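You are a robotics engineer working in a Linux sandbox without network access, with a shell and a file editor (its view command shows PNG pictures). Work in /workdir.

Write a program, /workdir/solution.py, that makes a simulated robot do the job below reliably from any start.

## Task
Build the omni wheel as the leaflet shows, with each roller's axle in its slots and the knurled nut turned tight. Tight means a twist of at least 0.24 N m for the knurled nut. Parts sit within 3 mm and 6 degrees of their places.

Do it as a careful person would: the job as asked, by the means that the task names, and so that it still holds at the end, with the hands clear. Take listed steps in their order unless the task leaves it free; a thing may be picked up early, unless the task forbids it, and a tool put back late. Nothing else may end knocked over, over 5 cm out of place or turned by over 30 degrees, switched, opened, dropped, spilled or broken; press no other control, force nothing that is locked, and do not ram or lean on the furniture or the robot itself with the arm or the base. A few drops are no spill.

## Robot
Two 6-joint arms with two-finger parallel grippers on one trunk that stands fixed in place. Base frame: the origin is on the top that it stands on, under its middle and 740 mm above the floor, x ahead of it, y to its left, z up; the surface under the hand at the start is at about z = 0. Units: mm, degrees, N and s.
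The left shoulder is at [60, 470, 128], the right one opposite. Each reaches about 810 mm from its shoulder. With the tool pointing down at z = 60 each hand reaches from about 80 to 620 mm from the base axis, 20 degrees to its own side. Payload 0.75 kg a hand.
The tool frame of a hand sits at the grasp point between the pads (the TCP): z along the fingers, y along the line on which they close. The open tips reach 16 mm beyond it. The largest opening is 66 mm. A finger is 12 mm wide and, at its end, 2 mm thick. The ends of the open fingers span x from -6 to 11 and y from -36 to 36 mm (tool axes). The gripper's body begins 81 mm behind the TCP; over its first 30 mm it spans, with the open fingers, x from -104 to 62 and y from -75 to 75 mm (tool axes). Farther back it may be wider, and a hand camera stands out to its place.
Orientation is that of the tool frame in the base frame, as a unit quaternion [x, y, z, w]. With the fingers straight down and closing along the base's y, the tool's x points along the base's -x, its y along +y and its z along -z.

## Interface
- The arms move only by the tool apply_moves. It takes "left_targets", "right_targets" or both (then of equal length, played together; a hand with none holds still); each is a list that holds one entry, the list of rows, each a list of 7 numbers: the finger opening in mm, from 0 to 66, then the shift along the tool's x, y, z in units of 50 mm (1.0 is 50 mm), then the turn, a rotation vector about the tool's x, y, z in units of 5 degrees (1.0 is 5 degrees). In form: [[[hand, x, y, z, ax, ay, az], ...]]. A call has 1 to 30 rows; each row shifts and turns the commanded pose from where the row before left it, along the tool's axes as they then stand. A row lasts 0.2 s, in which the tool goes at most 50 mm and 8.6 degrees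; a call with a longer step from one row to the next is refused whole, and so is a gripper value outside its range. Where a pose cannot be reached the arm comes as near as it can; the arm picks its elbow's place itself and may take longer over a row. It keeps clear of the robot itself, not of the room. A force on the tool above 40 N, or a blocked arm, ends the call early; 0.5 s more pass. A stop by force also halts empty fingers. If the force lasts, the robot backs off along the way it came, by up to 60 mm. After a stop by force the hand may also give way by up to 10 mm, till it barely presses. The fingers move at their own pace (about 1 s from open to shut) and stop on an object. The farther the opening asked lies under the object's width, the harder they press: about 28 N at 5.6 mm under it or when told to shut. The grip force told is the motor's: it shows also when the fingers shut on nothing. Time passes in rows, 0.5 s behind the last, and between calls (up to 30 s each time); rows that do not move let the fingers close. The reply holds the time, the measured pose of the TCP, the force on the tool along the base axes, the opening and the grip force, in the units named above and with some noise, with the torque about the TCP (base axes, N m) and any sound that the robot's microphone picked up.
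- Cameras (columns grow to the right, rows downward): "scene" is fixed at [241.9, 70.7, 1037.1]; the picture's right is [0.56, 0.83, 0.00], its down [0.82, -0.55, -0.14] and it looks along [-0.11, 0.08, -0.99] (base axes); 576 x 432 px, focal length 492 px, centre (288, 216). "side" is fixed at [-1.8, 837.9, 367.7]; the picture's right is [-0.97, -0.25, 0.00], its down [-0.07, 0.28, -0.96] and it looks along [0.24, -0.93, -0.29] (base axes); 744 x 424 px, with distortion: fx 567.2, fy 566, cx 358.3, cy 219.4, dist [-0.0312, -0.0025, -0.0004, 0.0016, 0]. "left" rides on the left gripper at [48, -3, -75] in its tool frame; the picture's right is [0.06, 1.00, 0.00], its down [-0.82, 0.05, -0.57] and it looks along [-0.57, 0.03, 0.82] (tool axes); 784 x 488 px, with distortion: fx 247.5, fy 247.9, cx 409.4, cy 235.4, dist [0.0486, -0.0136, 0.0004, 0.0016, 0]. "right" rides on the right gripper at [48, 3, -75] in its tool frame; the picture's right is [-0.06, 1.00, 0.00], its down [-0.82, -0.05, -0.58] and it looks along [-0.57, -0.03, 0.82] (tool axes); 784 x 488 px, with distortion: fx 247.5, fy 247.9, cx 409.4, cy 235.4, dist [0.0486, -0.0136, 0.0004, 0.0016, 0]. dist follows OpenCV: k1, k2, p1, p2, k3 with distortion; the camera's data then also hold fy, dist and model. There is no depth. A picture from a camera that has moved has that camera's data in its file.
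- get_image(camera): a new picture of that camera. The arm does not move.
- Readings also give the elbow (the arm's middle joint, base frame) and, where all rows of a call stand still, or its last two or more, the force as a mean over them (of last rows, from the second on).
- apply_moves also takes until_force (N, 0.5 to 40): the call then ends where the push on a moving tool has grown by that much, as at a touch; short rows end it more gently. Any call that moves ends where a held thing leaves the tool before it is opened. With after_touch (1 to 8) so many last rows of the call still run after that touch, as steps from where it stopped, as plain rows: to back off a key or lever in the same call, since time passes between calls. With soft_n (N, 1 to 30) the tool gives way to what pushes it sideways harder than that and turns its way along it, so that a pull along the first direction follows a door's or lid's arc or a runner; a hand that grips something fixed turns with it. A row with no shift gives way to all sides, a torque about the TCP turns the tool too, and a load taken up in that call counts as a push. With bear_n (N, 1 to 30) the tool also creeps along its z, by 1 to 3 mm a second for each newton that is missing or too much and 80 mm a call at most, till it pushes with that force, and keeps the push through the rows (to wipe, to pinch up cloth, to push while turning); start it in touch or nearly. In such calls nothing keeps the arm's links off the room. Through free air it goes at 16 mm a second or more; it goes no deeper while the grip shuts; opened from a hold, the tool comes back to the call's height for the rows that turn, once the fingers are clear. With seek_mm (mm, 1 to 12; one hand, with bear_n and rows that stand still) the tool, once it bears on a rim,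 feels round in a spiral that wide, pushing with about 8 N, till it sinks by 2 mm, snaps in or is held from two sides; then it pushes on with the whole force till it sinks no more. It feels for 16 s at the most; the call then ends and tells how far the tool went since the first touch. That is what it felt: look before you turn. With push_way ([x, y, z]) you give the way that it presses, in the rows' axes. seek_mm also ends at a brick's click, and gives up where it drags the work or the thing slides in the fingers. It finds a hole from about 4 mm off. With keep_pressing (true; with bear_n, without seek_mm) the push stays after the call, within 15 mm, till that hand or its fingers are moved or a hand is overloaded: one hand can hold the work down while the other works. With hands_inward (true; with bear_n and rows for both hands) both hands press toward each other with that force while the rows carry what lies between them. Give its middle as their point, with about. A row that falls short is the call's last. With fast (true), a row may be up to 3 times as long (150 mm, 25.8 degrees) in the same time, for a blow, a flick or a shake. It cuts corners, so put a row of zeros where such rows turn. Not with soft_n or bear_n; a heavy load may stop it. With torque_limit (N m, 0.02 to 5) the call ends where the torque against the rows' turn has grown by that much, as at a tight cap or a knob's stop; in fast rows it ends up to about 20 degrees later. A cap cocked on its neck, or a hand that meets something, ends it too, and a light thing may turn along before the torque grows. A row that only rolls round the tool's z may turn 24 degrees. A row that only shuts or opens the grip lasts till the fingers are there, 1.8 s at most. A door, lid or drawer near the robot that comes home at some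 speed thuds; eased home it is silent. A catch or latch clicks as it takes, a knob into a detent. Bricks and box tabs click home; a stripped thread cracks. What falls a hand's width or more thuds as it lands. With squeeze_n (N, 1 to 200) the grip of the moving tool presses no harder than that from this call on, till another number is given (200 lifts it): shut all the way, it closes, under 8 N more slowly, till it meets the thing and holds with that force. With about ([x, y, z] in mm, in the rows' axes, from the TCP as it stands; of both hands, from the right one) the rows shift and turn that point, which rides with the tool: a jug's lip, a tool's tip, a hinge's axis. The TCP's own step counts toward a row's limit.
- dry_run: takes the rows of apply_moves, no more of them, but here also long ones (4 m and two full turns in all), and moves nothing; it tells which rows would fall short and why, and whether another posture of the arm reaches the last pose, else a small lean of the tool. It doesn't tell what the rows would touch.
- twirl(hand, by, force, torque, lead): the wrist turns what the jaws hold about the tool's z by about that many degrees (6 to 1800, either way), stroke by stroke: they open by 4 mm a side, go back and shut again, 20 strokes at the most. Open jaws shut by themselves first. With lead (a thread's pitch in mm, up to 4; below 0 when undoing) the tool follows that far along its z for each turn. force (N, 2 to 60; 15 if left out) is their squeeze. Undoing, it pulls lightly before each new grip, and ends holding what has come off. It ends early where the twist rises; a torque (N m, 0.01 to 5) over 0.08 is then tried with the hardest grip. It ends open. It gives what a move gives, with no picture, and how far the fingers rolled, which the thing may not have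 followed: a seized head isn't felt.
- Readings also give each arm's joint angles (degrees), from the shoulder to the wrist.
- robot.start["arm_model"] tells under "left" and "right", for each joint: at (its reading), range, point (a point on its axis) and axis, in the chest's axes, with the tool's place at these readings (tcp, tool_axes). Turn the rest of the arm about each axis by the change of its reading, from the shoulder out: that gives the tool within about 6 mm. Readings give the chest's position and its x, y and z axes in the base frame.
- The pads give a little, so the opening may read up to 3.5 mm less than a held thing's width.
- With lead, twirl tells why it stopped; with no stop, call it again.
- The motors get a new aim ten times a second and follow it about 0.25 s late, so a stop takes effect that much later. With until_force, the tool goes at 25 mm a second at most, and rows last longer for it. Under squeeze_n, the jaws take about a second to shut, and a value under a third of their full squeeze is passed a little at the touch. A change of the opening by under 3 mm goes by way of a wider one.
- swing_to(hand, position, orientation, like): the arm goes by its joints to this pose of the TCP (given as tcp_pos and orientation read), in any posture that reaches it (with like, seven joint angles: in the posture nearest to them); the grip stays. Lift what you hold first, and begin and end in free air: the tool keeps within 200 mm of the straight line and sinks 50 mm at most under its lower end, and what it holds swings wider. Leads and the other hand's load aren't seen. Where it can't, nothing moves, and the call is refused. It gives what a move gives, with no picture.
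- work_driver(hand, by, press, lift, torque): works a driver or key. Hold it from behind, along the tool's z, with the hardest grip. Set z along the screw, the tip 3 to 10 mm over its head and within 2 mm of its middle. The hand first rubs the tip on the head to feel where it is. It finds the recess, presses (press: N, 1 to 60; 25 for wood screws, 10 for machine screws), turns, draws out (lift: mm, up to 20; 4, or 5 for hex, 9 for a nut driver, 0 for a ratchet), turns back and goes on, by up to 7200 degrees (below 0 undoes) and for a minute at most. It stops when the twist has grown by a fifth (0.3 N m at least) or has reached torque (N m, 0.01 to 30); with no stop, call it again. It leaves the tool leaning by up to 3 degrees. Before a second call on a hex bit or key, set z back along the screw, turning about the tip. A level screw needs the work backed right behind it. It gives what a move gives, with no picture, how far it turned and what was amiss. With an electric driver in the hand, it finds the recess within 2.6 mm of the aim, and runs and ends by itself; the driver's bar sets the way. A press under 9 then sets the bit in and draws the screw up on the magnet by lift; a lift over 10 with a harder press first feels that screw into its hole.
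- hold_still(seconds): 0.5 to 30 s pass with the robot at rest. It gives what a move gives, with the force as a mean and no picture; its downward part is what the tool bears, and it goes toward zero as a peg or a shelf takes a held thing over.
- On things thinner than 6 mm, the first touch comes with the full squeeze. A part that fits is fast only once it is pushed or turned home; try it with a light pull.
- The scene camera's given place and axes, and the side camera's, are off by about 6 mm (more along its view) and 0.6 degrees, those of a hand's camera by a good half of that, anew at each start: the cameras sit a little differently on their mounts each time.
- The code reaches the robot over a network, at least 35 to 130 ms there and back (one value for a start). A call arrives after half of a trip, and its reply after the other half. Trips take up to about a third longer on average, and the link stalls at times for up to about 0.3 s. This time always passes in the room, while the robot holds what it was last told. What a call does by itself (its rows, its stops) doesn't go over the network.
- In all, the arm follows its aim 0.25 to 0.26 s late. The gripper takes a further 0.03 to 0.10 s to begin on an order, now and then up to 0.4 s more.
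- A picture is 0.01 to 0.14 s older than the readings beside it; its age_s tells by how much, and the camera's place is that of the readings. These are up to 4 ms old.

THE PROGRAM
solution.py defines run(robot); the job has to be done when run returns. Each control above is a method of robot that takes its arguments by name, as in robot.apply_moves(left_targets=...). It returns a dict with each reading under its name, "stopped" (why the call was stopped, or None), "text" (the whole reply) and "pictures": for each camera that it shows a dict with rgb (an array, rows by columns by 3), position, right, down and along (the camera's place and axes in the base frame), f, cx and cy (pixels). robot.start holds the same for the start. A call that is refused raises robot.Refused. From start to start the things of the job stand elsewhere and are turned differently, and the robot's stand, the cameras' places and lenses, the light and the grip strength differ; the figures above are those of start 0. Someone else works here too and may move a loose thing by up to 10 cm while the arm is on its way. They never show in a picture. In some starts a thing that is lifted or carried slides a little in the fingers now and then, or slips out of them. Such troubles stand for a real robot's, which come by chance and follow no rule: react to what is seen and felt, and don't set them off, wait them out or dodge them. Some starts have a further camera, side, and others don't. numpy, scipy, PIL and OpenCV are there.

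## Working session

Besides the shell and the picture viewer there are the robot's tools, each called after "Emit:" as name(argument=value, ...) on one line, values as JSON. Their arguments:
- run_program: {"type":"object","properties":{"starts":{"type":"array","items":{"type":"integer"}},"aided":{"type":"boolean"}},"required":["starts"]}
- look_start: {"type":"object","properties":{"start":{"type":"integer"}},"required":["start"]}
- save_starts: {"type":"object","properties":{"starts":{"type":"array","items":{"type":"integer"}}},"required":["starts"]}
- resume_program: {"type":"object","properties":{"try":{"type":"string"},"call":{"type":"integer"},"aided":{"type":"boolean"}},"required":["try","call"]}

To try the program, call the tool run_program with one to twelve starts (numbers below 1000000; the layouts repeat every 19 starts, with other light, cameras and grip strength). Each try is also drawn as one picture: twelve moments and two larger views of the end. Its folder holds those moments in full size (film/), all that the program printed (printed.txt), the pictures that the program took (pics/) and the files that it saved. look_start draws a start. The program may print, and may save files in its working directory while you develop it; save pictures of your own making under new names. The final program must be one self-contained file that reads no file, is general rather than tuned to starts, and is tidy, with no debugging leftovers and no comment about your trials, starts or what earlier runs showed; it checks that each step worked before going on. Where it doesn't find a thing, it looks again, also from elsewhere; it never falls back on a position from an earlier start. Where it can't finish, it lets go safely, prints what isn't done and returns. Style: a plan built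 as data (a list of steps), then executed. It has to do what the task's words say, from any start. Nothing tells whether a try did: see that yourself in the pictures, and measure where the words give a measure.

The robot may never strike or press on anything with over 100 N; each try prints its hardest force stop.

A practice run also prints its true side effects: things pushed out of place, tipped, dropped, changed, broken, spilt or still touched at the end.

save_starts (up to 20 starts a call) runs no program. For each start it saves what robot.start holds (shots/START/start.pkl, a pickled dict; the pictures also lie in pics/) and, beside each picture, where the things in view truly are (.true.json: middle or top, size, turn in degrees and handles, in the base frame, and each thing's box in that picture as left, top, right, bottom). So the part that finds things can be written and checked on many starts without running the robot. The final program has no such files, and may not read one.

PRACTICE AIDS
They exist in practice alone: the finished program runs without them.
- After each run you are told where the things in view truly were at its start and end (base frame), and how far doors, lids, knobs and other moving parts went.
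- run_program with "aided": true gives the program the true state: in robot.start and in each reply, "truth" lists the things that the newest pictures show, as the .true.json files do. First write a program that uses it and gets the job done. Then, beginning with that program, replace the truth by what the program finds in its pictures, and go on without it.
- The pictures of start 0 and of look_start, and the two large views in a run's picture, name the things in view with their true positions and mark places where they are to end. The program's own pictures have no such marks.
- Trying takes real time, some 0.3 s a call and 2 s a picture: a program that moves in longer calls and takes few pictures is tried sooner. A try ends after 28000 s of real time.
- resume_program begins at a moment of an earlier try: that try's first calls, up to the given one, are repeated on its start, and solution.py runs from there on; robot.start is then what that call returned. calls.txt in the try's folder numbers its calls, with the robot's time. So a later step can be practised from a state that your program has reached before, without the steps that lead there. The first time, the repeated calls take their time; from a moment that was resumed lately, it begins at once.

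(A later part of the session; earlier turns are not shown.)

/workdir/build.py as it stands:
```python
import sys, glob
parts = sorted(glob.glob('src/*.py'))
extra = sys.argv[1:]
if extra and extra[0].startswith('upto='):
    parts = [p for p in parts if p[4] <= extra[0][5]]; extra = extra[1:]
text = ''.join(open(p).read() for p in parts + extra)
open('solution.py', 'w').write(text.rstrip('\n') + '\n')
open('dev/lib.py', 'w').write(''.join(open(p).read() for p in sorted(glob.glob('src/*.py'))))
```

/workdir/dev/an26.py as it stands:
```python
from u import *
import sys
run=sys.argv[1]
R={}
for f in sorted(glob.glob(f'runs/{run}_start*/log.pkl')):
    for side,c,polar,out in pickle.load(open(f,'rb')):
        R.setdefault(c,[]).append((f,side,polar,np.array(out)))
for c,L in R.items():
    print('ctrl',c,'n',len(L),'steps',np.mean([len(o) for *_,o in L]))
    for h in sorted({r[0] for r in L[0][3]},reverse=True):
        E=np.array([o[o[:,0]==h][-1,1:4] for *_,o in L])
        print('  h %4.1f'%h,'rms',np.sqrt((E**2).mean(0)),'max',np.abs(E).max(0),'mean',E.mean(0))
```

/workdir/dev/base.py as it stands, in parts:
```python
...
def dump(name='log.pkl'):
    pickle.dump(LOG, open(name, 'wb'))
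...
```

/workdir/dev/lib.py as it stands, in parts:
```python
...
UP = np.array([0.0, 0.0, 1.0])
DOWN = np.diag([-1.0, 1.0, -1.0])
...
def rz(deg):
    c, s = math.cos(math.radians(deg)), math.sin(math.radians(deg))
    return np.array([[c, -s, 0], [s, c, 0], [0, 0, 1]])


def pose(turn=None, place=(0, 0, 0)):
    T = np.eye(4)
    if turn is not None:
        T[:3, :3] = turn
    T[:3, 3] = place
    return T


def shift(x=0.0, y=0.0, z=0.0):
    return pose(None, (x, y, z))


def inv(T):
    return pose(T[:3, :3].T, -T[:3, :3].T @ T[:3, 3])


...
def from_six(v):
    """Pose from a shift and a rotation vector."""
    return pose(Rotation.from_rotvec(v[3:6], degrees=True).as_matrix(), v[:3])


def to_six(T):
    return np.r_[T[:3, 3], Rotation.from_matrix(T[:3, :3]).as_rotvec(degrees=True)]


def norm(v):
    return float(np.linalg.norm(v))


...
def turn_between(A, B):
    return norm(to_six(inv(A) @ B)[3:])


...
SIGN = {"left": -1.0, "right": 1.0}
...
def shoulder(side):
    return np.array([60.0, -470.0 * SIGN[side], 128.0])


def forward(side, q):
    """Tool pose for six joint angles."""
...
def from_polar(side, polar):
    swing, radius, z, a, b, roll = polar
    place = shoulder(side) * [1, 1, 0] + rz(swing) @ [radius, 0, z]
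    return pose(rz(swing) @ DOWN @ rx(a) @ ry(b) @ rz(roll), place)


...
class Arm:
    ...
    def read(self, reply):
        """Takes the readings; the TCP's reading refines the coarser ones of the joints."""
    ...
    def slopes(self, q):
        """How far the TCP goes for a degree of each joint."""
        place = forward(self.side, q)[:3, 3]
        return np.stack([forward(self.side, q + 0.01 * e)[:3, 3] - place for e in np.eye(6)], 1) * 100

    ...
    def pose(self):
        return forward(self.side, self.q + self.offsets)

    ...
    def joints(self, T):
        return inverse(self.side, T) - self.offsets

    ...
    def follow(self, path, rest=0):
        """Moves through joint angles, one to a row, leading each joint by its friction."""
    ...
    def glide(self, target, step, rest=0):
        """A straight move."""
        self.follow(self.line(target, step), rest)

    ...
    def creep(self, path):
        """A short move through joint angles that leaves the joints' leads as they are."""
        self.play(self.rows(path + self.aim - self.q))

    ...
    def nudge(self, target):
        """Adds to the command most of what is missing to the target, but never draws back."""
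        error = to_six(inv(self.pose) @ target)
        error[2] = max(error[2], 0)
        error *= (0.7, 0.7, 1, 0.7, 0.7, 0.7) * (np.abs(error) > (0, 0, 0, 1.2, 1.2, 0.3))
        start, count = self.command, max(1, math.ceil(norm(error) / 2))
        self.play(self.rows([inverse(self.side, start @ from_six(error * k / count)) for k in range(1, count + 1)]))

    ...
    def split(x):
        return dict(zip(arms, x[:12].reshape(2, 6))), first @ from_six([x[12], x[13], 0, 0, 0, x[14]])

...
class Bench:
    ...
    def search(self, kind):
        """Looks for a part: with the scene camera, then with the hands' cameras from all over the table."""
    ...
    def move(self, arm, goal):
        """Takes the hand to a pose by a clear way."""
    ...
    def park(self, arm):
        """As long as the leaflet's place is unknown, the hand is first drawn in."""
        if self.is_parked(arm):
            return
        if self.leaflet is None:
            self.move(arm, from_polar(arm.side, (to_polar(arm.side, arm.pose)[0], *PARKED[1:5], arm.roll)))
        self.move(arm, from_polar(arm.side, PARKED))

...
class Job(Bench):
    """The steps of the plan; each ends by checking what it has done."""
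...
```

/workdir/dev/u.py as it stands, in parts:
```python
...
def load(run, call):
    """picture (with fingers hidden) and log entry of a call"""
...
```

```bash
cd /workdir && python3 - <<'E'
import sys; sys.path.insert(0,'dev'); sys.argv=['x','026']
exec(open('dev/an26.py').read())
for c in (0,1):
  for f,side,polar,o in R[c][:3]:
    print(c,f[5:16],side,np.round(polar)); print(o)
E
```

```text
ctrl 0 n 36 steps 10.083333333333334
  h 28.0 rms [1.02 1.48 3.45] max [2.72 3.87 5.9 ] mean [0.03 0.44 3.13]
  h 22.0 rms [0.47 0.89 0.73] max [1.07 2.18 1.8 ] mean [ 0.21  0.31 -0.4 ]
  h 17.0 rms [0.41 0.64 0.64] max [0.89 1.55 1.6 ] mean [0.03 0.2  0.04]
  h 14.0 rms [0.44 0.32 1.26] max [1.24 0.57 3.7 ] mean [-0.12 -0.   -0.69]
  h 10.0 rms [0.57 0.39 0.67] max [1.32 0.79 1.8 ] mean [-0.05 -0.05  0.22]
  h  7.0 rms [0.44 0.31 1.5 ] max [1.05 0.61 3.6 ] mean [-0.16 -0.09 -0.95]
  h  3.5 rms [0.71 0.29 0.85] max [1.87 0.52 2.1 ] mean [-0.06 -0.1   0.37]
  h  0.5 rms [0.69 0.41 0.79] max [2.12 0.98 1.9 ] mean [ 0.14 -0.18  0.42]
ctrl 1 n 36 steps 9.222222222222221
  h 28.0 rms [0.97 1.3  3.5 ] max [2.21 2.98 6.8 ] mean [-0.29 -0.15  3.26]
  h 22.0 rms [0.57 0.83 1.42] max [1.36 2.51 6.7 ] mean [-0.15  0.02 -0.65]
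  h 17.0 rms [0.35 0.43 0.73] max [0.8  0.81 3.  ] mean [-0.12  0.05 -0.12]
  h 14.0 rms [0.29 0.35 1.26] max [0.52 1.09 5.6 ] mean [-0.04  0.1  -0.45]
  h 10.0 rms [0.49 0.55 0.73] max [1.23 1.73 1.8 ] mean [0.08 0.15 0.29]
  h  7.0 rms [0.33 0.27 2.  ] max [0.83 0.53 7.8 ] mean [ 0.   -0.07 -1.03]
  h  3.5 rms [0.48 0.42 0.96] max [1.1  1.05 4.4 ] mean [ 0.01 -0.06  0.02]
  h  0.5 rms [0.53 0.45 0.83] max [1.94 1.36 2.7 ] mean [-0.03  0.08  0.17]
ctrl 2 n 36 steps 9.777777777777779
  h 28.0 rms [1.1  1.37 3.55] max [3.03 3.85 6.1 ] mean [-0.05 -0.02  3.26]
  h 22.0 rms [0.51 0.65 0.62] max [1.09 1.43 1.3 ] mean [-0.07 -0.08 -0.4 ]
  h 17.0 rms [0.44 0.48 0.85] max [1.   1.17 2.2 ] mean [-0.15 -0.1  -0.03]
  h 14.0 rms [0.45 0.28 1.72] max [1.4  0.65 4.2 ] mean [-0.1  -0.03 -0.89]
  h 10.0 rms [0.59 0.33 0.85] max [1.34 1.09 2.7 ] mean [-0.06  0.05  0.07]
  h  7.0 rms [0.35 0.26 2.46] max [0.79 0.75 7.2 ] mean [ 0.    0.04 -1.46]
  h  3.5 rms [0.48 0.34 1.02] max [1.53 0.98 3.8 ] mean [-0.04 -0.01 -0.16]
  h  0.5 rms [0.56 0.28 0.8 ] max [1.31 0.92 1.8 ] mean [0.1  0.01 0.25]
ctrl 3 n 36 steps 9.88888888888889
  h 28.0 rms [0.92 1.25 3.56] max [2.1  3.19 7.8 ] mean [0.23 0.43 3.19]
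  h 22.0 rms [0.51 0.8  0.9 ] max [1.32 1.6  2.8 ] mean [-0.    0.37 -0.48]
  h 17.0 rms [0.42 0.61 0.58] max [0.9  1.54 1.2 ] mean [0.02 0.29 0.17]
  h 14.0 rms [0.39 0.34 1.66] max [1.05 0.82 3.8 ] mean [-0.22  0.02 -0.92]
  h 10.0 rms [0.46 0.32 0.68] max [0.87 0.58 1.6 ] mean [ 0.02 -0.14  0.22]
  h  7.0 rms [0.45 0.38 2.46] max [1.11 0.89 7.2 ] mean [-0.14 -0.13 -1.29]
  h  3.5 rms [0.75 0.41 1.62] max [2.54 1.07 7.6 ] mean [-0.03 -0.11 -0.31]
  h  0.5 rms [0.58 0.38 1.25] max [2.45 0.89 4.9 ] mean [ 0.   -0.1   0.04]
0 026_start23 left [-59. 511.  85.   0.   0. -85.]
[[28.    0.01 -0.38 -0.9  -0.21  0.05  0.79  0.19 -0.65 -0.2 ]
 [22.   -0.43 -0.35 -0.1  -0.24  0.23  0.47  0.19 -0.44 -0.23]
 [17.   -0.19 -0.14  1.6  -0.25  0.39  0.5   0.2  -0.52 -0.26]
 [14.    0.58 -0.02 -0.9  -0.25  0.25  0.56  0.2  -0.41 -0.27]
 [10.    0.18  0.1   0.6  -0.24  0.27  0.65  0.21 -0.54 -0.28]
 [ 7.    0.51  0.26  0.3  -0.2   0.24  0.76  0.18 -0.55 -0.27]
 [ 3.5  -0.69  0.39 -1.2  -0.17  0.3   0.43  0.19 -0.4  -0.25]
 [ 0.5  -0.52  0.29 -0.2  -0.15  0.29  0.41  0.18 -0.47 -0.22]]
0 026_start23 left [-56. 473.  85.   0.   0. -53.]
[[28.    0.39  1.07  1.8  -0.41  0.5   0.56  0.4  -0.46 -0.09]
 [22.    0.55  0.96 -0.5  -0.33  0.43  0.58  0.4  -0.39 -0.01]
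 [17.    0.14  1.24 -0.2  -0.22  0.44  0.53  0.41 -0.35  0.07]
 [14.   -0.17  0.97 -0.   -0.15  0.48  0.46  0.4  -0.34  0.17]
 [14.   -0.2   0.38 -0.3  -0.12  0.49  0.39  0.37 -0.27  0.16]
 [10.   -1.11  0.64  0.1  -0.08  0.71  0.05  0.42 -0.16  0.19]
 [ 7.   -0.78  0.42 -1.6  -0.05  0.49  0.09  0.41 -0.32  0.24]
 [ 7.   -0.73 -0.22 -1.9  -0.08  0.56 -0.08  0.39 -0.23  0.17]
 [ 7.   -0.65 -0.28 -2.1  -0.1   0.63 -0.24  0.38 -0.15  0.15]
 [ 7.   -0.57 -0.33 -2.2  -0.15  0.68 -0.35  0.41 -0.1   0.13]
 [ 3.5  -0.62 -0.05 -1.   -0.15  0.58 -0.38  0.43 -0.17  0.1 ]
 [ 0.5   0.54 -0.48  1.7  -0.19  0.71 -0.25  0.41 -0.18  0.1 ]]
0 026_start23 left [-53. 452.  85.   0.   0.  85.]
[[28.    1.39 -0.26  2.6  -0.32  0.27  1.09  0.29 -0.98  0.04]
 [22.    0.57 -0.02  0.2  -0.32  0.29  1.11  0.3  -1.03  0.01]
 [17.   -0.35 -0.08  0.1  -0.33  0.37  1.    0.3  -1.07  0.  ]
 [14.    0.25 -0.28  0.8  -0.36  0.42  1.08  0.29 -1.1  -0.01]
 [10.    0.29 -0.06 -0.2  -0.36  0.45  1.    0.31 -0.96  0.07]
 [ 7.    0.69  0.14 -0.5  -0.34  0.28  1.17  0.32 -1.02  0.06]
 [ 7.    0.61  0.2  -0.8  -0.33  0.17  1.3   0.32 -1.07  0.07]
 [ 7.    0.1   0.34 -1.7  -0.29  0.06  1.28  0.32 -1.06  0.09]
 [ 3.5  -1.04  0.33 -0.3  -0.25  0.19  1.02  0.29 -1.02  0.12]
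 [ 0.5  -1.02  0.69  1.   -0.18  0.45  0.81  0.31 -0.98  0.14]]
1 026_start23 left [-59. 511.  85.   0.   0. -85.]
[[28.    0.48 -0.18  0.5  -0.17 -0.04  1.22  0.15 -1.13  0.1 ]
 [22.   -0.31  0.06 -2.6  -0.16  0.03  0.59  0.16 -0.5   0.09]
 [17.   -0.21  0.23  0.4  -0.14  0.12  0.51  0.17 -0.45  0.09]
 [14.    0.1   0.16  1.2  -0.13  0.21  0.58  0.16 -0.52  0.11]
 [10.    0.25  0.42  0.4  -0.09  0.19  0.7   0.17 -0.59  0.13]
 [ 7.    0.62 -1.31  0.4   0.04  0.12  0.9   0.18 -0.67  0.06]
 [ 7.   -0.38 -0.84 -3.4  -0.32  0.09  0.75  0.19 -0.62 -0.05]
 [ 7.   -0.26 -0.44 -3.8  -0.34  0.13  0.12  0.17 -0.48 -0.13]
 [ 3.5  -0.02 -0.24 -0.9  -0.36  0.05  0.14  0.18 -0.49 -0.17]
 [ 0.5   0.23  1.36  1.4  -0.2   0.06  0.89  0.17 -0.76 -0.09]]
1 026_start23 left [-56. 473.  85.   0.   0. -53.]
[[28.    0.04 -0.81  2.6  -0.3   0.22  1.17  0.3  -1.36  0.1 ]
 [22.    0.02  0.05 -1.6  -0.41  0.49  0.42  0.31 -0.37 -0.07]
 [17.    0.03  0.77 -0.1  -0.32  0.53  0.32  0.3  -0.23 -0.07]
 [14.    0.04 -0.81  0.3  -0.15  0.49  0.45  0.3  -0.39 -0.19]
 [14.    0.1  -0.37 -0.3  -0.47  0.44  0.47  0.32 -0.39 -0.27]
 [10.   -0.39  0.33 -0.2  -0.42  0.47  0.39  0.32 -0.4  -0.2 ]
 [ 7.    0.11  0.36  0.6  -0.1   0.46  0.53  0.32 -0.54 -0.17]
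 [ 3.5   0.72  0.18 -0.2  -0.08  0.37  0.63  0.31 -0.46 -0.13]
 [ 0.5  -0.44  0.25 -0.1  -0.05  0.4   0.57  0.31 -0.55 -0.12]]
1 026_start23 left [-53. 452.  85.   0.   0.  85.]
[[28.    0.78 -0.06  3.4  -0.27  0.44  0.98  0.37 -1.08  0.27]
 [22.    0.84  0.02  0.1  -0.26  0.34  1.16  0.38 -1.13  0.27]
 [17.   -0.16  0.03 -1.3  -0.26  0.34  0.89  0.38 -0.85 -0.03]
 [14.    0.02  0.27 -0.   -0.23  0.38  0.83  0.39 -0.74 -0.02]
 [10.    0.36 -0.12  1.1  -0.12  0.46  0.94  0.41 -0.81  0.01]
 [ 7.   -1.53 -0.45 -0.3  -0.16  0.65  0.57  0.39 -0.76 -0.  ]
 [ 7.   -0.66  0.03 -3.1  -0.43  0.31  0.07  0.38 -0.45 -0.05]
 [ 7.   -0.46  0.13 -3.   -0.42  0.4  -0.06  0.38 -0.38 -0.05]
 [ 3.5   0.22  0.36  0.6  -0.38  0.36  0.12  0.39 -0.55 -0.03]
 [ 0.5   1.28 -0.06  2.7  -0.11  0.53  0.89  0.41 -0.97  0.01]]
```

```bash
cd /workdir && python3 - <<'E'
import sys; sys.path.insert(0,'dev')
from u import *
for f in sorted(glob.glob('runs/027_*/leads.pkl')):
    L=pickle.load(open(f,'rb'))
    for side in ('left','right'):
        M=[l for l in L if l[0]==side]
        if len(M)<25: continue
        lead=np.array([l[2] for l in M]); d=np.array([l[3] for l in M]); q=np.array([l[1] for l in M])
        s=''
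        for j in range(6):
            for sg in (1,-1):
                m=(d[:,j]*sg>0.4)
                v=lead[m,j]
                s+=' %5.2f(%.2f)'%(np.median(v), 1.48*np.median(np.abs(v-np.median(v)))) if m.sum()>3 else '      -     '
            s+=' |'
        print(f[9:16],side[0],len(M),s)
E
```

```text
start39 l 74   0.20(0.13) -0.31(0.22) | -0.48(0.32) -2.32(0.78) |  0.28(0.21) -0.75(0.22) |      -      -0.25(0.16) |  0.11(0.23) -0.26(0.25) |  0.06(0.34) -0.20(0.24) |
start39 r 102   0.18(0.20) -0.14(0.18) | -0.00(0.28) -1.75(0.92) |  0.14(0.28) -0.64(0.32) |  0.20(0.19)      -      | -0.02(0.38) -0.53(0.36) |  0.28(0.20) -0.19(0.18) |
start40 l 98  -0.10(0.24) -0.58(0.37) | -0.20(0.29) -2.29(0.80) |  0.19(0.14) -0.74(0.34) |      -           -      |  0.09(0.20) -0.33(0.21) |  0.17(0.11) -0.28(0.36) |
start40 r 163   0.18(0.18) -0.33(0.32) | -0.37(0.37) -2.30(0.68) |  0.43(0.37) -0.52(0.47) |      -      -0.16(0.11) | -0.03(0.24) -0.39(0.30) |  0.23(0.30) -0.12(0.21) |
start43 l 69   0.34(0.20)  0.05(0.38) | -0.12(0.20) -1.96(0.48) |  0.25(0.46) -0.81(0.36) | -1.00(2.37) -0.52(1.62) |  0.07(0.29) -0.46(0.53) |  0.77(0.62)  0.00(0.30) |
start43 r 107   0.06(0.09) -0.12(0.23) |  0.06(0.32) -1.80(0.83) |  0.16(0.22) -0.81(0.34) |      -           -      |  0.02(0.28) -0.32(0.24) |  0.34(0.26) -0.09(0.25) |
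start46 l 57   0.14(0.08) -0.07(0.25) | -0.16(0.29) -1.87(0.92) |  0.03(0.16) -0.73(0.24) |      -           -      | -0.02(0.20) -0.28(0.23) |  0.22(0.21) -0.50(0.41) |
start46 r 90   0.29(0.29) -0.09(0.15) | -0.22(0.23) -2.39(0.70) |  0.81(0.85) -0.66(0.27) |      -      -0.15(0.21) |  0.11(0.32) -0.36(0.24) |  1.43(1.36)  0.00(0.15) |
start48 l 131   0.31(0.19) -0.16(0.23) |  0.00(0.27) -1.96(0.62) |  0.34(0.27) -0.63(0.39) |  0.23(0.31) -0.19(1.02) | -0.03(0.27) -0.58(0.23) |  0.52(0.40)  0.02(0.30) |
start48 r 94   0.19(0.15) -0.16(0.16) | -0.26(0.21) -1.53(0.55) |  0.34(0.29) -0.53(0.29) |      -           -      |  0.00(0.28) -0.42(0.34) |  0.27(0.18) -0.17(0.15) |
start51 l 98  -0.04(0.09) -0.28(0.15) | -0.12(0.19) -2.33(0.61) |  0.03(0.30) -0.79(0.33) |  0.17(0.26) -0.23(0.37) |  0.19(0.21) -0.30(0.23) |  0.13(0.17) -0.34(0.26) |
start51 r 48   0.18(0.16) -0.09(0.12) | -0.29(0.39) -2.89(0.45) |  0.40(0.21) -0.47(0.33) |      -           -      |  0.02(0.24) -0.55(0.28) |  0.40(0.42) -0.09(0.04) |
start52 l 55   0.08(0.17) -0.15(0.20) | -0.11(0.31) -1.57(0.92) |  0.34(0.23) -0.77(0.22) |      -      -0.04(0.12) | -0.30(0.32) -0.73(0.20) |  0.29(0.13) -0.17(0.17) |
start52 r 140   0.25(0.17) -0.14(0.28) | -0.31(0.19) -2.01(0.99) |  0.57(0.40) -0.35(0.52) |  0.04(0.16) -0.28(0.15) | -0.30(0.31) -0.57(0.43) |  0.34(0.33) -0.04(0.19) |
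start53 l 75   0.19(0.06) -0.05(0.14) | -0.17(0.43) -2.31(0.83) |  0.08(0.33) -0.51(0.47) |      -           -      | -0.03(0.31) -0.28(0.33) |  0.33(0.19)  0.08(0.26) |
start53 r 46   0.08(0.09) -0.27(0.32) | -0.49(0.30) -1.15(0.95) |  0.22(0.22) -0.27(0.56) |      -           -      | -0.06(0.28) -0.26(0.11) | -0.19(0.67) -0.19(0.28) |
start55 l 59   0.09(0.07) -0.20(0.07) | -0.07(0.20) -2.32(0.58) |  0.17(0.21) -0.71(0.26) |  0.27(0.22)      -      | -0.16(0.27) -0.63(0.32) |  0.16(0.23) -0.18(0.20) |
start55 r 48   0.06(0.10) -0.20(0.15) | -0.27(0.11) -1.14(0.20) | -0.12(0.22) -0.92(0.33) |  0.05(0.04)      -      |  0.08(0.28) -0.16(0.21) |  0.22(0.22) -0.29(0.23) |
```

```bash
cd /workdir && cat > dev/t3.py <<'E'
import sys,re
from u import *
run=sys.argv[1]
rows=[]
for f in sorted(glob.glob(f'/workdir/runs/{run}_*/trace.txt')):
    cur=[];last=None;top=None
    for line in open(f):
        body=line[10:]
        if not body.startswith(' '): top=body.split()[0] if body.split() else top
        m=re.search(r'move (left|right) to \(([-\d.]+) ([-\d.]+) ([-\d.]+) h([-\d.]+)',line)
        if m: last=(m[1],float(m[2]),float(m[3]),float(m[5]))
        m=re.search(r'^(\s*)nudge z([-\d.]+) miss \[(.*?)\] F\[(.*?)\]',body)
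        if m:
            cur.append((float(m[2]),*map(float,m[3].split()),*map(float,m[4].split()))); depth=len(m[1]); call=int(line[:4])
        elif cur and 'descend' in line:
            rows.append((f.split('/')[-2][9:],call,top,depth,last,np.array(cur),'BLOCKED' in line)); cur=[]
for st,call,top,depth,last,c,bl in rows:
    if not(top=='add_roller' and len(c)>=7 and c[0,0]-c[-1,0]<24.5 and c[0,0]-c[-1,0]>15): continue
    side,x,y,h=last
    v=np.array([x,y])-shoulder(side)[:2]; r=norm(v); sw=math.degrees(math.atan2(v[1],v[0]))
    R=(rz(-sw)@rz(h-180)@DOWN)
    e=c[:,1:4]@R.T
    print(st,call,side[0],'r%d'%r,'B' if bl else ' ',' '.join('%4.1f'%a for a in e[:,0]),'| t',' '.join('%4.1f'%a for a in e[-4:,1]),'| z %4.1f %4.1f'%(e[0,2],e[-1,2]), 'Fz0 %.0f'%c[0,9], 'Fr0 %.0f'%((rz(-sw)@c[0,7:10])[0]))
E
cd dev && python3 t3.py 027; cat t_tol.py | head -40
```

```text
39 79 l r547   -0.3  0.4 -0.2  0.3  0.3 -0.4 -0.4 | t -0.4 -0.3 -0.1 -0.3 | z -0.8  1.0 Fz0 3 Fr0 1
39 111 l r549    0.1  0.2 -0.9 -1.2 -1.3 -1.8  0.2  1.0  1.0  1.8  0.2 | t -0.5  0.3  0.5  0.4 | z -0.3  0.8 Fz0 3 Fr0 1
39 162 r r338    0.2 -0.2  0.1  0.0  0.3  0.6  0.6 | t -0.2  0.3  0.5  0.5 | z  0.4  0.5 Fz0 4 Fr0 1
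39 212 r r374   -1.2  0.3  0.2  0.9  0.2 -0.2 -0.4 | t  0.3  0.4  0.5  0.3 | z -0.5  0.2 Fz0 5 Fr0 1
39 268 r r363   -0.2 -0.3  0.1 -0.4 -1.1 -1.1 -0.4  1.1  1.6 | t  0.4 -0.2 -0.4 -0.3 | z -0.1  0.5 Fz0 4 Fr0 1
39 321 r r423   -0.4  0.1  0.4  0.1 -0.7 -0.5  0.5  1.1  1.3  0.7 | t -0.2 -0.1 -0.0  0.1 | z -0.7 -0.3 Fz0 4 Fr0 0
40 68 l r553   -1.5 -1.2 -1.2 -1.1  0.3  1.7  2.2 -0.6 -0.7  0.1  0.4  0.6 | t -0.5 -0.2 -0.2 -0.2 | z -2.5  0.2 Fz0 3 Fr0 -3
40 98 r r473   -0.4 -0.4  0.0  0.2  0.3 -0.4  0.1  0.1 | t -0.3 -0.2 -0.3 -0.3 | z -0.5  0.5 Fz0 4 Fr0 1
40 128 r r523   -1.5 -0.8  0.7  0.7  0.5  0.0 -0.5  0.1  0.4 | t  0.0  0.1  0.7  0.9 | z -1.7  0.2 Fz0 1 Fr0 -6
40 198 r r448    0.1 -1.0 -0.2 -0.8 -0.7 -0.8 -1.1 -1.3 -0.7 | t -0.1 -0.2 -0.2 -0.2 | z -0.4 -0.2 Fz0 4 Fr0 3
40 348 r r539    0.4  0.7 -0.3 -0.2 -0.8 -0.2  0.7  0.8  0.6 | t  0.4  0.6  0.9  0.5 | z  0.3 -0.2 Fz0 4 Fr0 3
40 507 r r540    0.7  0.1  0.6 -0.4 -0.6 -1.1  0.3  0.7 -0.3 | t  0.3  0.2  0.0  0.0 | z -1.0  0.2 Fz0 3 Fr0 5
43 62 r r430    0.9 -0.2 -0.1 -0.0 -0.3  0.1 -0.0 | t  0.2  0.1  0.3  0.3 | z  0.3 -0.2 Fz0 3 Fr0 3
43 93 l r549   -0.4 -0.1  1.1 -0.7 -0.5  0.5  0.4  0.2 | t -0.1 -0.2 -0.1 -0.2 | z -0.4  0.1 Fz0 3 Fr0 2
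43 120 l r537   -1.6 -1.1 -0.6  0.7  0.8  0.7  1.2  0.8 | t -0.0 -0.1 -0.4 -0.1 | z -0.4  0.4 Fz0 3 Fr0 1
43 153 r r393   -0.7  0.0 -0.9 -1.2 -1.6 -1.6 -1.1 -0.8 -0.9 -0.4  1.2 | t -0.2 -0.5 -0.2 -0.4 | z -1.7  0.6 Fz0 4 Fr0 3
43 207 r r481 B -0.6  0.2 -0.4 -0.6 -0.8 -0.9 -0.4  1.7  1.7  1.6  1.4 | t -0.4 -0.2  0.0  0.1 | z  0.5  2.6 Fz0 4 Fr0 3
43 219 r r481   -0.6 -0.2  0.3  0.1 -0.4 -0.1 -0.4 | t -0.0  0.0 -0.1 -0.1 | z -0.5  0.3 Fz0 4 Fr0 2
43 271 r r418   -2.4 -2.3 -1.5 -1.5 -0.5 -0.2  1.5  2.2  3.1  1.7  1.3 | t  0.1  0.3  1.3  1.3 | z -2.5  0.8 Fz0 1 Fr0 -6
46 74 l r529   -2.0 -1.1 -0.7 -0.7 -0.1  2.0  0.5  0.3  0.3  0.0 | t -0.3 -0.5 -0.0  0.1 | z -1.3  0.9 Fz0 2 Fr0 -8
46 103 l r511   -0.4 -0.2 -0.1 -0.2  0.1 -0.3 -0.2 -0.5 | t -0.6 -0.4 -0.4 -0.3 | z -0.6  0.0 Fz0 4 Fr0 1
46 133 l r548   -2.7 -1.8 -1.2  0.5  2.2  1.3  0.2  0.4  0.2  0.2  0.6 | t  0.4 -0.0 -0.1 -0.1 | z -0.7  1.3 Fz0 2 Fr0 -6
46 182 r r429   -0.1 -0.2  0.1 -0.5 -0.2  0.4  0.2 | t  0.1  0.1 -0.2 -0.2 | z  0.3 -0.3 Fz0 5 Fr0 2
46 233 r r402    0.0  0.1  0.5  0.2 -1.3 -0.8 -0.9 -1.1 -0.7 -0.0 | t  0.1  0.3  0.8  0.8 | z  0.9  0.7 Fz0 3 Fr0 1
46 285 r r480   -0.2  0.4 -1.6 -1.9 -1.5 -0.2 -0.5 -0.3  1.4 | t  0.7  0.5  0.4  0.5 | z -1.0  1.0 Fz0 3 Fr0 2
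48 75 l r491   -0.3  0.7 -0.9 -0.9 -1.2 -1.2 -0.7  0.3  2.3  1.8 | t -0.2 -0.1 -0.3 -0.3 | z -0.4  0.2 Fz0 3 Fr0 1
48 105 l r462 B -1.4 -1.8 -1.3 -1.0 -1.1 -0.6  0.4  2.9  4.2  4.2  4.1 | t -0.0 -0.2 -0.3 -0.3 | z -2.4  4.5 Fz0 3 Fr0 -3
48 119 l r462   -0.1  2.6  1.4  0.4  0.1  0.7 -0.4  0.2  0.2 | t -0.0 -0.2 -0.2 -0.1 | z  0.4 -0.5 Fz0 1 Fr0 -7
48 145 l r543   -0.9 -0.6  0.3  0.9  0.2  0.4  0.1 | t  0.4  0.3 -0.8 -1.1 | z -0.4  0.0 Fz0 4 Fr0 1
48 184 l r490   -2.3 -1.6 -1.6 -1.4 -0.3  0.9  1.5  2.0  1.4  0.7 | t -0.3 -0.2 -0.3 -0.2 | z -1.7  0.7 Fz0 3 Fr0 -2
48 283 l r565 B -0.4 -0.8 -0.1  1.0 -0.3  0.8  2.3  3.8  1.4 | t -0.3 -0.4 -0.2 -0.9 | z  0.3  2.5 Fz0 4 Fr0 -1
48 296 l r565    1.1  1.2  1.0 -0.5 -0.6  0.3  1.0  0.1 | t  0.0  0.4  0.3 -0.8 | z  0.6 -0.3 Fz0 -2 Fr0 -19
48 416 l r541   -0.6 -0.1 -0.3  0.2 -0.0 -0.2  0.1 | t -0.3 -0.6 -0.6 -0.6 | z -0.5 -0.1 Fz0 3 Fr0 2
51 64 l r504   -0.3  0.1  0.5  0.4 -0.9 -0.3 -0.1 -0.1  0.3 | t -0.6 -0.6 -0.7 -0.5 | z -0.1  0.1 Fz0 4 Fr0 3
51 92 l r462   -0.8  0.2  0.7  0.5 -0.9 -0.4 -0.0 -0.4 -0.2 | t -0.7  0.2  0.3 -0.0 | z -0.4  0.2 Fz0 4 Fr0 1
51 120 l r551   -0.9 -0.7  0.1  0.5  0.4 -0.6 -0.7 -1.1 -1.2 | t  0.6  0.6  0.5  0.5 | z -2.1 -0.5 Fz0 3 Fr0 4
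51 150 l r476   -1.1  0.0  1.0  0.7  0.1  0.4 -1.0 -1.0 -1.6 -1.1 -0.8 | t -0.2 -0.2  0.0  0.0 | z -1.3 -0.2 Fz0 2 Fr0 -3
51 185 l r561   -2.4 -1.1 -0.9 -0.7  0.9  2.4  0.3  0.5  0.6 | t  0.6  0.8  0.7  0.6 | z -2.5  0.9 Fz0 1 Fr0 -9
51 239 l r525 B -3.2 -1.0 -0.5 -0.4  0.5  2.0  4.2  3.3  2.9  1.4  0.9 | t  0.4  0.2 -0.1 -0.5 | z -2.8  5.9 Fz0 1 Fr0 -7
51 284 l r525   -1.5 -0.9  0.1  0.5  1.0 -0.1 -1.3 -1.5 | t -0.5 -0.3 -0.5 -0.4 | z -0.9  0.6 Fz0 3 Fr0 1
52 71 r r405    0.7  0.3 -0.1 -0.4  0.0  1.0  1.1  0.2 -0.3 -0.5 | t  0.3  0.3  0.4  0.4 | z  0.4 -1.0 Fz0 4 Fr0 2
52 133 r r365   -0.1  0.4  1.0  0.8 -0.2  0.3  0.4  0.1 -0.2 | t -0.3  0.1  0.0  0.3 | z -0.5 -0.3 Fz0 5 Fr0 2
52 221 r r454    0.6  0.6  0.6  0.6  0.2 -0.1 -0.4  0.1  0.4 | t  0.8  0.6  0.8  0.7 | z -1.1 -0.3 Fz0 3 Fr0 2
52 284 r r388   -0.1  0.1  1.0 -0.6 -0.8 -0.4  1.2  1.2 -0.3  0.4  0.5 | t  0.7  0.6  0.1 -0.2 | z  0.0  0.0 Fz0 4 Fr0 2
52 401 r r405   -0.2  0.5  0.3  0.1  0.5 -0.2  0.2  0.1 | t  0.4  0.4  0.4  0.2 | z -0.3  0.0 Fz0 2 Fr0 2
53 88 l r562   -0.9 -1.0 -0.5  0.7  1.7 -0.3 -0.1 -0.6 | t -0.1 -0.5 -0.5 -0.6 | z -1.8  0.0 Fz0 2 Fr0 -5
53 114 l r518   -1.5 -0.1 -0.4 -0.1  0.4  0.1 -0.3 | t  0.2 -0.2 -0.3 -0.3 | z -0.2  0.0 Fz0 3 Fr0 3
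53 144 l r526   -4.0 -1.1 -1.5 -0.1  0.1  1.5  3.4  2.6  1.4 -0.7 -0.7 | t -0.6  0.6  0.3  0.3 | z -2.1  0.1 Fz0 -1 Fr0 -14
55 77 l r470    0.1  0.8  0.2  0.2  0.5 -0.2 -0.2 | t  0.5  0.4  0.3  0.2 | z  0.5 -0.3 Fz0 3 Fr0 1
55 108 l r509   -2.3 -1.7 -0.4  0.4  2.1  2.6  0.0 -0.2  0.3  0.0 | t -0.1 -0.1 -0.0 -0.1 | z -1.3  0.7 Fz0 2 Fr0 -6
55 138 l r488   -0.4  0.4  0.4  0.4  0.5  0.4 -0.5 -0.2  0.3 | t  0.5  0.2 -0.1  0.0 | z -1.2  0.3 Fz0 3 Fr0 0
55 171 l r558 B -2.5 -0.8  0.3  0.4  1.3  2.6  1.6  1.7  1.7  0.8  0.7  0.7 | t  0.6  0.4  0.4  0.3 | z -1.6  3.0 Fz0 -0 Fr0 -16
55 222 l r555   -0.7 -0.1  1.1  0.3 -0.3 -0.1  0.5  0.1 | t -0.3  0.2  0.5  0.5 | z -0.9 -0.2 Fz0 3 Fr0 -0


import pickle
def run(robot):
    LOG = []
    L, R = Arm(robot, 'left'), Arm(robot, 'right')
    def park(A): A.glide(pose(DOWN, (230, -SIGN[A.side]*330, 220)), 40)
    park(R)
    A = L
    T = pose(rz(-60) @ DOWN, (250, 60, 110))
    for name, step in (('j1', [.025,0,0,0,0,0]), ('j6', [0,0,0,0,0,.1]), ('z', None), ('pitch', 'p')):
      for wig in (0, 2.0):
        qt = A.joints(T)
        if step is None: d = A.joints(shift(z=-.2) @ T) - qt
        elif step == 'p': d = A.joints(T @ pose(ry(.08))) - qt
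        else: d = np.array(step)
        A.glide(forward(A.side, qt - d*60), 40)
        a0 = A.aim.copy()
        A.play(A.rows([a0 + d*k*6 for k in range(1, 11)]))
        rec = [(A.aim.copy(), A.q.copy(), A.told)]
        for k in range(14):
            a = A.aim + d
            A.play(A.rows([a + [0,0,0,0,0,wig], a] if wig else [a]))
            rec.append((A.aim.copy(), A.q.copy(), A.told))
        LOG.append((name, wig, rec))
    pickle.dump(LOG, open('log.pkl', 'wb'))
```

```bash
cd /workdir
cat > dev/t_land3.py <<'E'


import pickle
from scipy.optimize import lsq_linear
np.set_printoptions(precision=2, suppress=True, linewidth=170)
def run(robot):
    LOG = []
    rng = np.random.default_rng(int(abs(robot.start["left_tcp_pos"][0]) * 10))
    job = Job(robot)
    L, R = job.arms
    job.park(L); job.park(R)
    def simple(A, T, gain):
        error = (inv(A.pose) @ T)[:3, 3] * (gain, gain, 1)
        error[2] = max(error[2], 0)
        q = A.joints(A.pose @ shift(z=error[2]))
        here = forward(A.side, q + A.offsets)
        S = here[:3, :3].T @ A.slopes(q + A.offsets)
        d = np.linalg.solve(S[:2, [0, 4]], error[:2])
        q[[0, 4]] += d
        turn = to_six(inv(forward(A.side, q + A.offsets)) @ T)[5]
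        q[5] += SIGN[A.side] * turn * gain * (abs(turn) > 0.3)
        return q, norm(error)
    def bounded(A, T, gain):
        error = to_six(inv(A.pose) @ T) * (gain, gain, 1, gain, gain, gain)
        error[2] = max(error[2], 0)
        q = A.joints(A.pose @ shift(z=error[2])); down = q - A.q
        here = forward(A.side, q + A.offsets)
        J = np.stack([to_six(inv(here) @ forward(A.side, q + A.offsets + 0.01 * e)) for e in np.eye(6)], 1) * 100
        w = 1 / np.array([.2, .2, .6, .6, .6, .3])
        e = error * (1, 1, 0, 1, 1, 1)
        lo, hi = np.full(6, -np.inf), np.full(6, np.inf)
        for j in (1, 2):
            lo[j] = -0.5 * down[j]
        hi[4] = -0.8 * down[4]
        lo[3], hi[3] = -1e-3, 1e-3
        return q + lsq_linear(J * w[:, None], e * w, (lo, hi)).x, norm(error[:3])
    def stepper(plan, gain, size=2.0, flip=0.0):
        def step(A, T, st):
            q, way = plan(A, T, gain)
            n = max(1, math.ceil(way / size))
            path = np.linspace(A.q, q, n + 1)[1:]
            d = q[0] - A.q[0]
            if flip and abs(d) > 0.04 and np.sign(d) != st[0]:
                path[:, 0] += np.sign(d) * 0.36 * flip; st[0] = np.sign(d)
            A.creep(path)
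        return step
    def old(A, T, st): A.nudge(T)
    ctrls = [(None, old), (simple, stepper(simple, 0.7)), (bounded, stepper(bounded, 0.7)), (simple, stepper(simple, 0.5, 2.0, 0.6))]
    for A in (L, R):
        s = SIGN[A.side]
        for n in range(24):
            if n % 4 == 0:
                polar = (s * rng.uniform(56, 66), rng.choice([380, 450, 500, 530, 550, 560]), 72, 0, 0, rng.uniform(-120, 120))
                src = (polar[0] - s * rng.uniform(0, 30), rng.uniform(250, 380), 150, 0, 0, polar[5] * 0.5)
                d1 = from_six(rng.normal(size=6) * (1, 1, .3, .8, .8, .5)); d2 = from_six(rng.normal(size=6) * (.25, .25, .1, .5, .5, .2))
            T = from_polar(A.side, polar)
            plan, c = ctrls[n % 4]
            job.move(A, from_polar(A.side, src))
            job.move(A, shift(z=45) @ T)
            T = T @ d1
            out = []
            def rec(h):
                e = rz(-polar[0]) @ (A.pose[:3, 3] - T[:3, 3]) - h * UP
                out.append((h, *e, *(A.aim - A.q), *A.q, *A.reply[A.side + "_ft_force"], *A.reply[A.side + "_ft_torque"], turn_between(A.pose, T)))
            rec(45)
            q0 = A.q
            if plan:
                q, way = plan(A, shift(z=28) @ T, 1.0)
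                A.follow(np.linspace(A.q, q, math.ceil(way / 7) + 1)[1:])
            else:
                A.glide(shift(z=28) @ T, 7)
            st = np.sign(A.q - q0)
            T = T @ d2
            rec(28)
            for h in (23, 19, 15, 11, 7.5, 3.5, 0.3):
                c(A, shift(z=h) @ T, st); rec(h)
            LOG.append((A.side, n % 4, polar, out))
        job.park(A)
    pickle.dump(LOG, open('log.pkl', 'wb'))
E
python3 build.py dev/t_land3.py
```

```text
(no output)
```

Emit:
run_program(starts=[4,23,42])

```text
start 4: the program ran to its end; ended at 785 s after 494 calls; force stops 0; side effects: none; picture: runs/028_start4/film.png
truly, at the start (base frame, mm): lower hub middle [323.0, 7.0, 23.0], turned 22.0 degrees; roller middle [93.0, 149.0, 12.0], turned 86.0 degrees; roller middle [336.0, 121.0, 12.0], turned -11.0 degrees; roller middle [191.0, 48.0, 12.0], turned 12.0 degrees; roller middle [345.0, 355.0, 12.0], turned 32.0 degrees; roller middle [203.0, 359.0, 12.0], turned -53.0 degrees; roller middle [424.0, 209.0, 12.0], turned -71.0 degrees; upper hub middle [310.0, -191.0, 10.0], turned -37.0 degrees; knurled nut middle [313.0, -312.0, 8.0], turned 82.0 degrees; roller holder middle [305.0, 230.0, 10.0], turned -90.0 degrees; leaflet middle [587.0, 16.0, 133.0], turned -85.0 degrees; parts bin middle [590.0, 500.0, 63.0], turned -90.0 degrees
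truly, at the end (base frame, mm): lower hub middle [323.0, 7.0, 23.0], turned 22.0 degrees; roller middle [93.0, 149.0, 12.0], turned 86.0 degrees; roller middle [336.0, 121.0, 12.0], turned -11.0 degrees; roller middle [191.0, 48.0, 12.0], turned 12.0 degrees; roller middle [345.0, 355.0, 12.0], turned 32.0 degrees; roller middle [203.0, 359.0, 12.0], turned -53.0 degrees; roller middle [424.0, 209.0, 12.0], turned -71.0 degrees; upper hub middle [310.0, -191.0, 10.0], turned -37.0 degrees; knurled nut middle [313.0, -312.0, 8.0], turned 82.0 degrees; roller holder middle [305.0, 230.0, 10.0], turned -90.0 degrees; parts bin middle [590.0, 500.0, 63.0], turned -90.0 degrees; tape measure middle [640.0, -440.0, 33.0], turned -65.0 degrees

start 23: the program ran to its end; ended at 784 s after 495 calls; force stops 0; side effects: none; picture: runs/028_start23/film.png
truly, at the start (base frame, mm): lower hub middle [323.0, 8.0, 23.0], turned 22.0 degrees; roller middle [93.0, 150.0, 12.0], turned 86.0 degrees; roller middle [336.0, 121.0, 12.0], turned -11.0 degrees; roller middle [191.0, 48.0, 12.0], turned 12.0 degrees; roller middle [345.0, 355.0, 12.0], turned 32.0 degrees; roller middle [203.0, 359.0, 12.0], turned -53.0 degrees; roller middle [424.0, 210.0, 12.0], turned -71.0 degrees; upper hub middle [311.0, -191.0, 10.0], turned -37.0 degrees; knurled nut middle [313.0, -312.0, 8.0], turned 82.0 degrees; leaflet middle [587.0, 17.0, 133.0], turned -85.0 degrees; roller holder middle [305.0, 230.0, 10.0], turned -90.0 degrees
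truly, at the end (base frame, mm): lower hub middle [323.0, 8.0, 23.0], turned 22.0 degrees; roller middle [93.0, 150.0, 12.0], turned 86.0 degrees; roller middle [336.0, 121.0, 12.0], turned -11.0 degrees; roller middle [180.0, -34.0, 12.0], turned 134.0 degrees; roller middle [345.0, 355.0, 12.0], turned 32.0 degrees; roller middle [203.0, 359.0, 12.0], turned -53.0 degrees; roller middle [424.0, 210.0, 12.0], turned -71.0 degrees; upper hub middle [311.0, -191.0, 10.0], turned -37.0 degrees; knurled nut middle [313.0, -312.0, 8.0], turned 82.0 degrees; roller holder middle [305.0, 230.0, 10.0], turned -90.0 degrees; parts bin middle [590.0, 500.0, 63.0], turned -90.0 degrees; tape measure middle [640.0, -440.0, 33.0], turned -65.0 degrees

start 42: the program ran to its end; ended at 802 s after 492 calls; force stops 0; side effects: none; picture: runs/028_start42/film.png
truly, at the start (base frame, mm): lower hub middle [323.0, 8.0, 23.0], turned 22.0 degrees; roller middle [93.0, 150.0, 12.0], turned 86.0 degrees; roller middle [336.0, 121.0, 12.0], turned -11.0 degrees; roller middle [191.0, 48.0, 12.0], turned 12.0 degrees; roller middle [345.0, 355.0, 12.0], turned 32.0 degrees; roller middle [203.0, 359.0, 12.0], turned -53.0 degrees; roller middle [424.0, 210.0, 12.0], turned -71.0 degrees; upper hub middle [311.0, -191.0, 10.0], turned -37.0 degrees; knurled nut middle [313.0, -312.0, 8.0], turned 82.0 degrees; roller holder middle [305.0, 230.0, 10.0], turned -90.0 degrees; leaflet middle [587.0, 17.0, 133.0], turned -85.0 degrees
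truly, at the end (base frame, mm): lower hub middle [323.0, 8.0, 23.0], turned 22.0 degrees; roller middle [93.0, 150.0, 12.0], turned 86.0 degrees; roller middle [336.0, 121.0, 12.0], turned -11.0 degrees; roller middle [191.0, 48.0, 12.0], turned 12.0 degrees; roller middle [345.0, 355.0, 12.0], turned 32.0 degrees; roller middle [203.0, 359.0, 12.0], turned -53.0 degrees; roller middle [424.0, 210.0, 12.0], turned -71.0 degrees; upper hub middle [311.0, -191.0, 10.0], turned -37.0 degrees; knurled nut middle [313.0, -312.0, 8.0], turned 82.0 degrees; roller holder middle [305.0, 230.0, 10.0], turned -90.0 degrees; parts bin middle [590.0, 500.0, 63.0], turned -90.0 degrees; tape measure middle [640.0, -440.0, 33.0], turned -65.0 degrees
```

```bash
cd /workdir && cat > dev/an28.py <<'E'
from u import *
import sys
run=sys.argv[1]
R={}
for f in sorted(glob.glob(f'/workdir/runs/{run}_start*/log.pkl')):
    for side,c,polar,out in pickle.load(open(f,'rb')):
        R.setdefault(c,[]).append((f,side,polar,np.array(out)))
if __name__=='__main__':
  for c,L in R.items():
    print('ctrl',c,'n',len(L))
    for h in sorted({r[0] for r in L[0][3]},reverse=True):
        E=np.array([o[o[:,0]==h][-1,[1,2,3,-1]] for *_,o in L])
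        print('  h %4.1f'%h,'rms',np.sqrt((E**2).mean(0)),'max',np.abs(E).max(0),'mean',E.mean(0))
E
cd dev && python3 an28.py 028
```

```text
ctrl 0 n 36
  h 45.0 rms [2.23 1.26 2.71 1.27] max [5.08 3.11 6.57 2.13] mean [-1.49 -0.25 -2.13  1.18]
  h 28.0 rms [1.   0.91 2.49 0.94] max [2.68 2.14 5.92 1.96] mean [-0.58  0.03 -0.88  0.86]
  h 23.0 rms [0.76 0.78 2.88 0.88] max [ 2.46  1.75 11.73  1.73] mean [-0.3  -0.06 -0.56  0.8 ]
  h 19.0 rms [0.73 0.72 2.81 0.85] max [ 2.54  1.33 13.53  1.73] mean [ 0.14 -0.14  0.13  0.79]
  h 15.0 rms [0.7  0.65 2.81 0.8 ] max [ 1.9   1.51 14.03  1.35] mean [ 0.31 -0.15  0.11  0.75]
  h 11.0 rms [0.71 0.58 2.37 0.81] max [ 2.2   1.4  10.43  1.35] mean [ 0.15 -0.1  -0.45  0.76]
  h  7.5 rms [0.54 0.52 1.46 0.81] max [1.49 1.11 5.13 1.39] mean [ 0.06 -0.09 -0.06  0.76]
  h  3.5 rms [0.49 0.42 1.46 0.82] max [1.35 0.75 5.1  1.39] mean [ 0.09 -0.09  0.4   0.76]
  h  0.3 rms [0.48 0.49 1.53 0.78] max [0.99 1.3  4.39 1.31] mean [-0.07  0.01  0.6   0.72]
ctrl 1 n 36
  h 45.0 rms [2.12 1.38 2.57 1.25] max [4.38 3.35 5.43 2.08] mean [-1.54 -0.44 -2.19  1.16]
  h 28.0 rms [0.92 0.93 2.03 1.42] max [2.32 2.12 6.11 2.47] mean [-0.45 -0.   -0.89  1.3 ]
  h 23.0 rms [0.62 0.72 1.24 1.46] max [1.28 2.34 3.01 2.48] mean [-0.32  0.02 -0.11  1.34]
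  h 19.0 rms [0.5  0.56 1.38 1.46] max [1.25 1.06 4.29 2.61] mean [-0.01  0.08  0.08  1.33]
  h 15.0 rms [0.7  0.59 1.55 1.46] max [2.81 1.35 4.71 2.58] mean [0.27 0.06 0.38 1.31]
  h 11.0 rms [0.52 0.62 1.18 1.45] max [1.21 1.24 4.26 2.58] mean [ 0.01  0.14 -0.1   1.31]
  h  7.5 rms [0.39 0.54 0.88 1.44] max [1.13 1.11 2.59 2.58] mean [0.01 0.08 0.12 1.31]
  h  3.5 rms [0.51 0.47 1.2  1.44] max [1.15 0.94 4.09 2.57] mean [0.05 0.11 0.34 1.31]
  h  0.3 rms [0.42 0.42 1.3  1.47] max [0.83 1.11 3.12 2.59] mean [0.03 0.09 0.53 1.33]
ctrl 2 n 36
  h 45.0 rms [2.21 1.31 2.5  1.22] max [4.75 3.24 5.83 2.02] mean [-1.5  -0.28 -1.96  1.14]
  h 28.0 rms [1.03 0.91 1.95 1.28] max [2.51 2.34 5.1  2.57] mean [-0.56 -0.12 -1.04  1.16]
  h 23.0 rms [0.64 0.78 1.98 1.19] max [1.7  1.9  5.51 2.46] mean [-0.28  0.07 -1.17  1.07]
  h 19.0 rms [0.44 0.78 1.13 1.18] max [0.9  1.83 4.07 2.42] mean [-0.13  0.02 -0.05  1.06]
  h 15.0 rms [0.49 0.63 1.65 1.14] max [1.02 1.17 4.21 2.39] mean [-0.04  0.07  0.17  1.03]
  h 11.0 rms [0.61 0.53 1.43 1.13] max [1.48 1.05 3.23 2.41] mean [ 0.1   0.13 -0.29  0.99]
  h  7.5 rms [0.42 0.58 1.15 1.09] max [0.94 1.6  3.86 2.51] mean [-0.    0.09  0.17  0.97]
  h  3.5 rms [0.61 0.47 1.69 1.07] max [1.52 1.04 6.44 2.51] mean [-0.09  0.07  0.22  0.95]
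  h  0.3 rms [0.5  0.45 1.44 1.05] max [1.31 0.88 3.34 2.52] mean [-0.1   0.06 -0.12  0.92]
ctrl 3 n 36
  h 45.0 rms [2.22 1.17 2.5  1.25] max [5.32 2.5  4.71 2.16] mean [-1.56 -0.34 -2.06  1.17]
  h 28.0 rms [0.74 0.82 1.84 1.5 ] max [1.57 1.89 4.25 2.81] mean [-0.32 -0.18 -0.57  1.34]
  h 23.0 rms [0.68 0.68 1.24 1.5 ] max [1.96 2.74 3.61 2.89] mean [-0.34 -0.01 -0.39  1.34]
  h 19.0 rms [0.5  0.52 0.82 1.48] max [1.45 1.46 2.69 2.91] mean [-0.09 -0.05  0.39  1.32]
  h 15.0 rms [0.44 0.46 1.75 1.51] max [1.13 1.07 5.99 2.86] mean [-0.05  0.03  0.57  1.35]
  h 11.0 rms [0.57 0.42 1.31 1.54] max [1.15 1.05 3.67 2.84] mean [-0.02  0.    0.35  1.38]
  h  7.5 rms [0.49 0.4  1.21 1.56] max [1.29 1.05 2.87 2.9 ] mean [0.1  0.02 0.09 1.39]
  h  3.5 rms [0.46 0.34 1.07 1.57] max [1.15 0.75 4.86 2.96] mean [-0.13  0.14  0.24  1.39]
  h  0.3 rms [0.5  0.37 1.1  1.58] max [1.28 0.78 2.69 2.87] mean [0.19 0.08 0.69 1.41]
```

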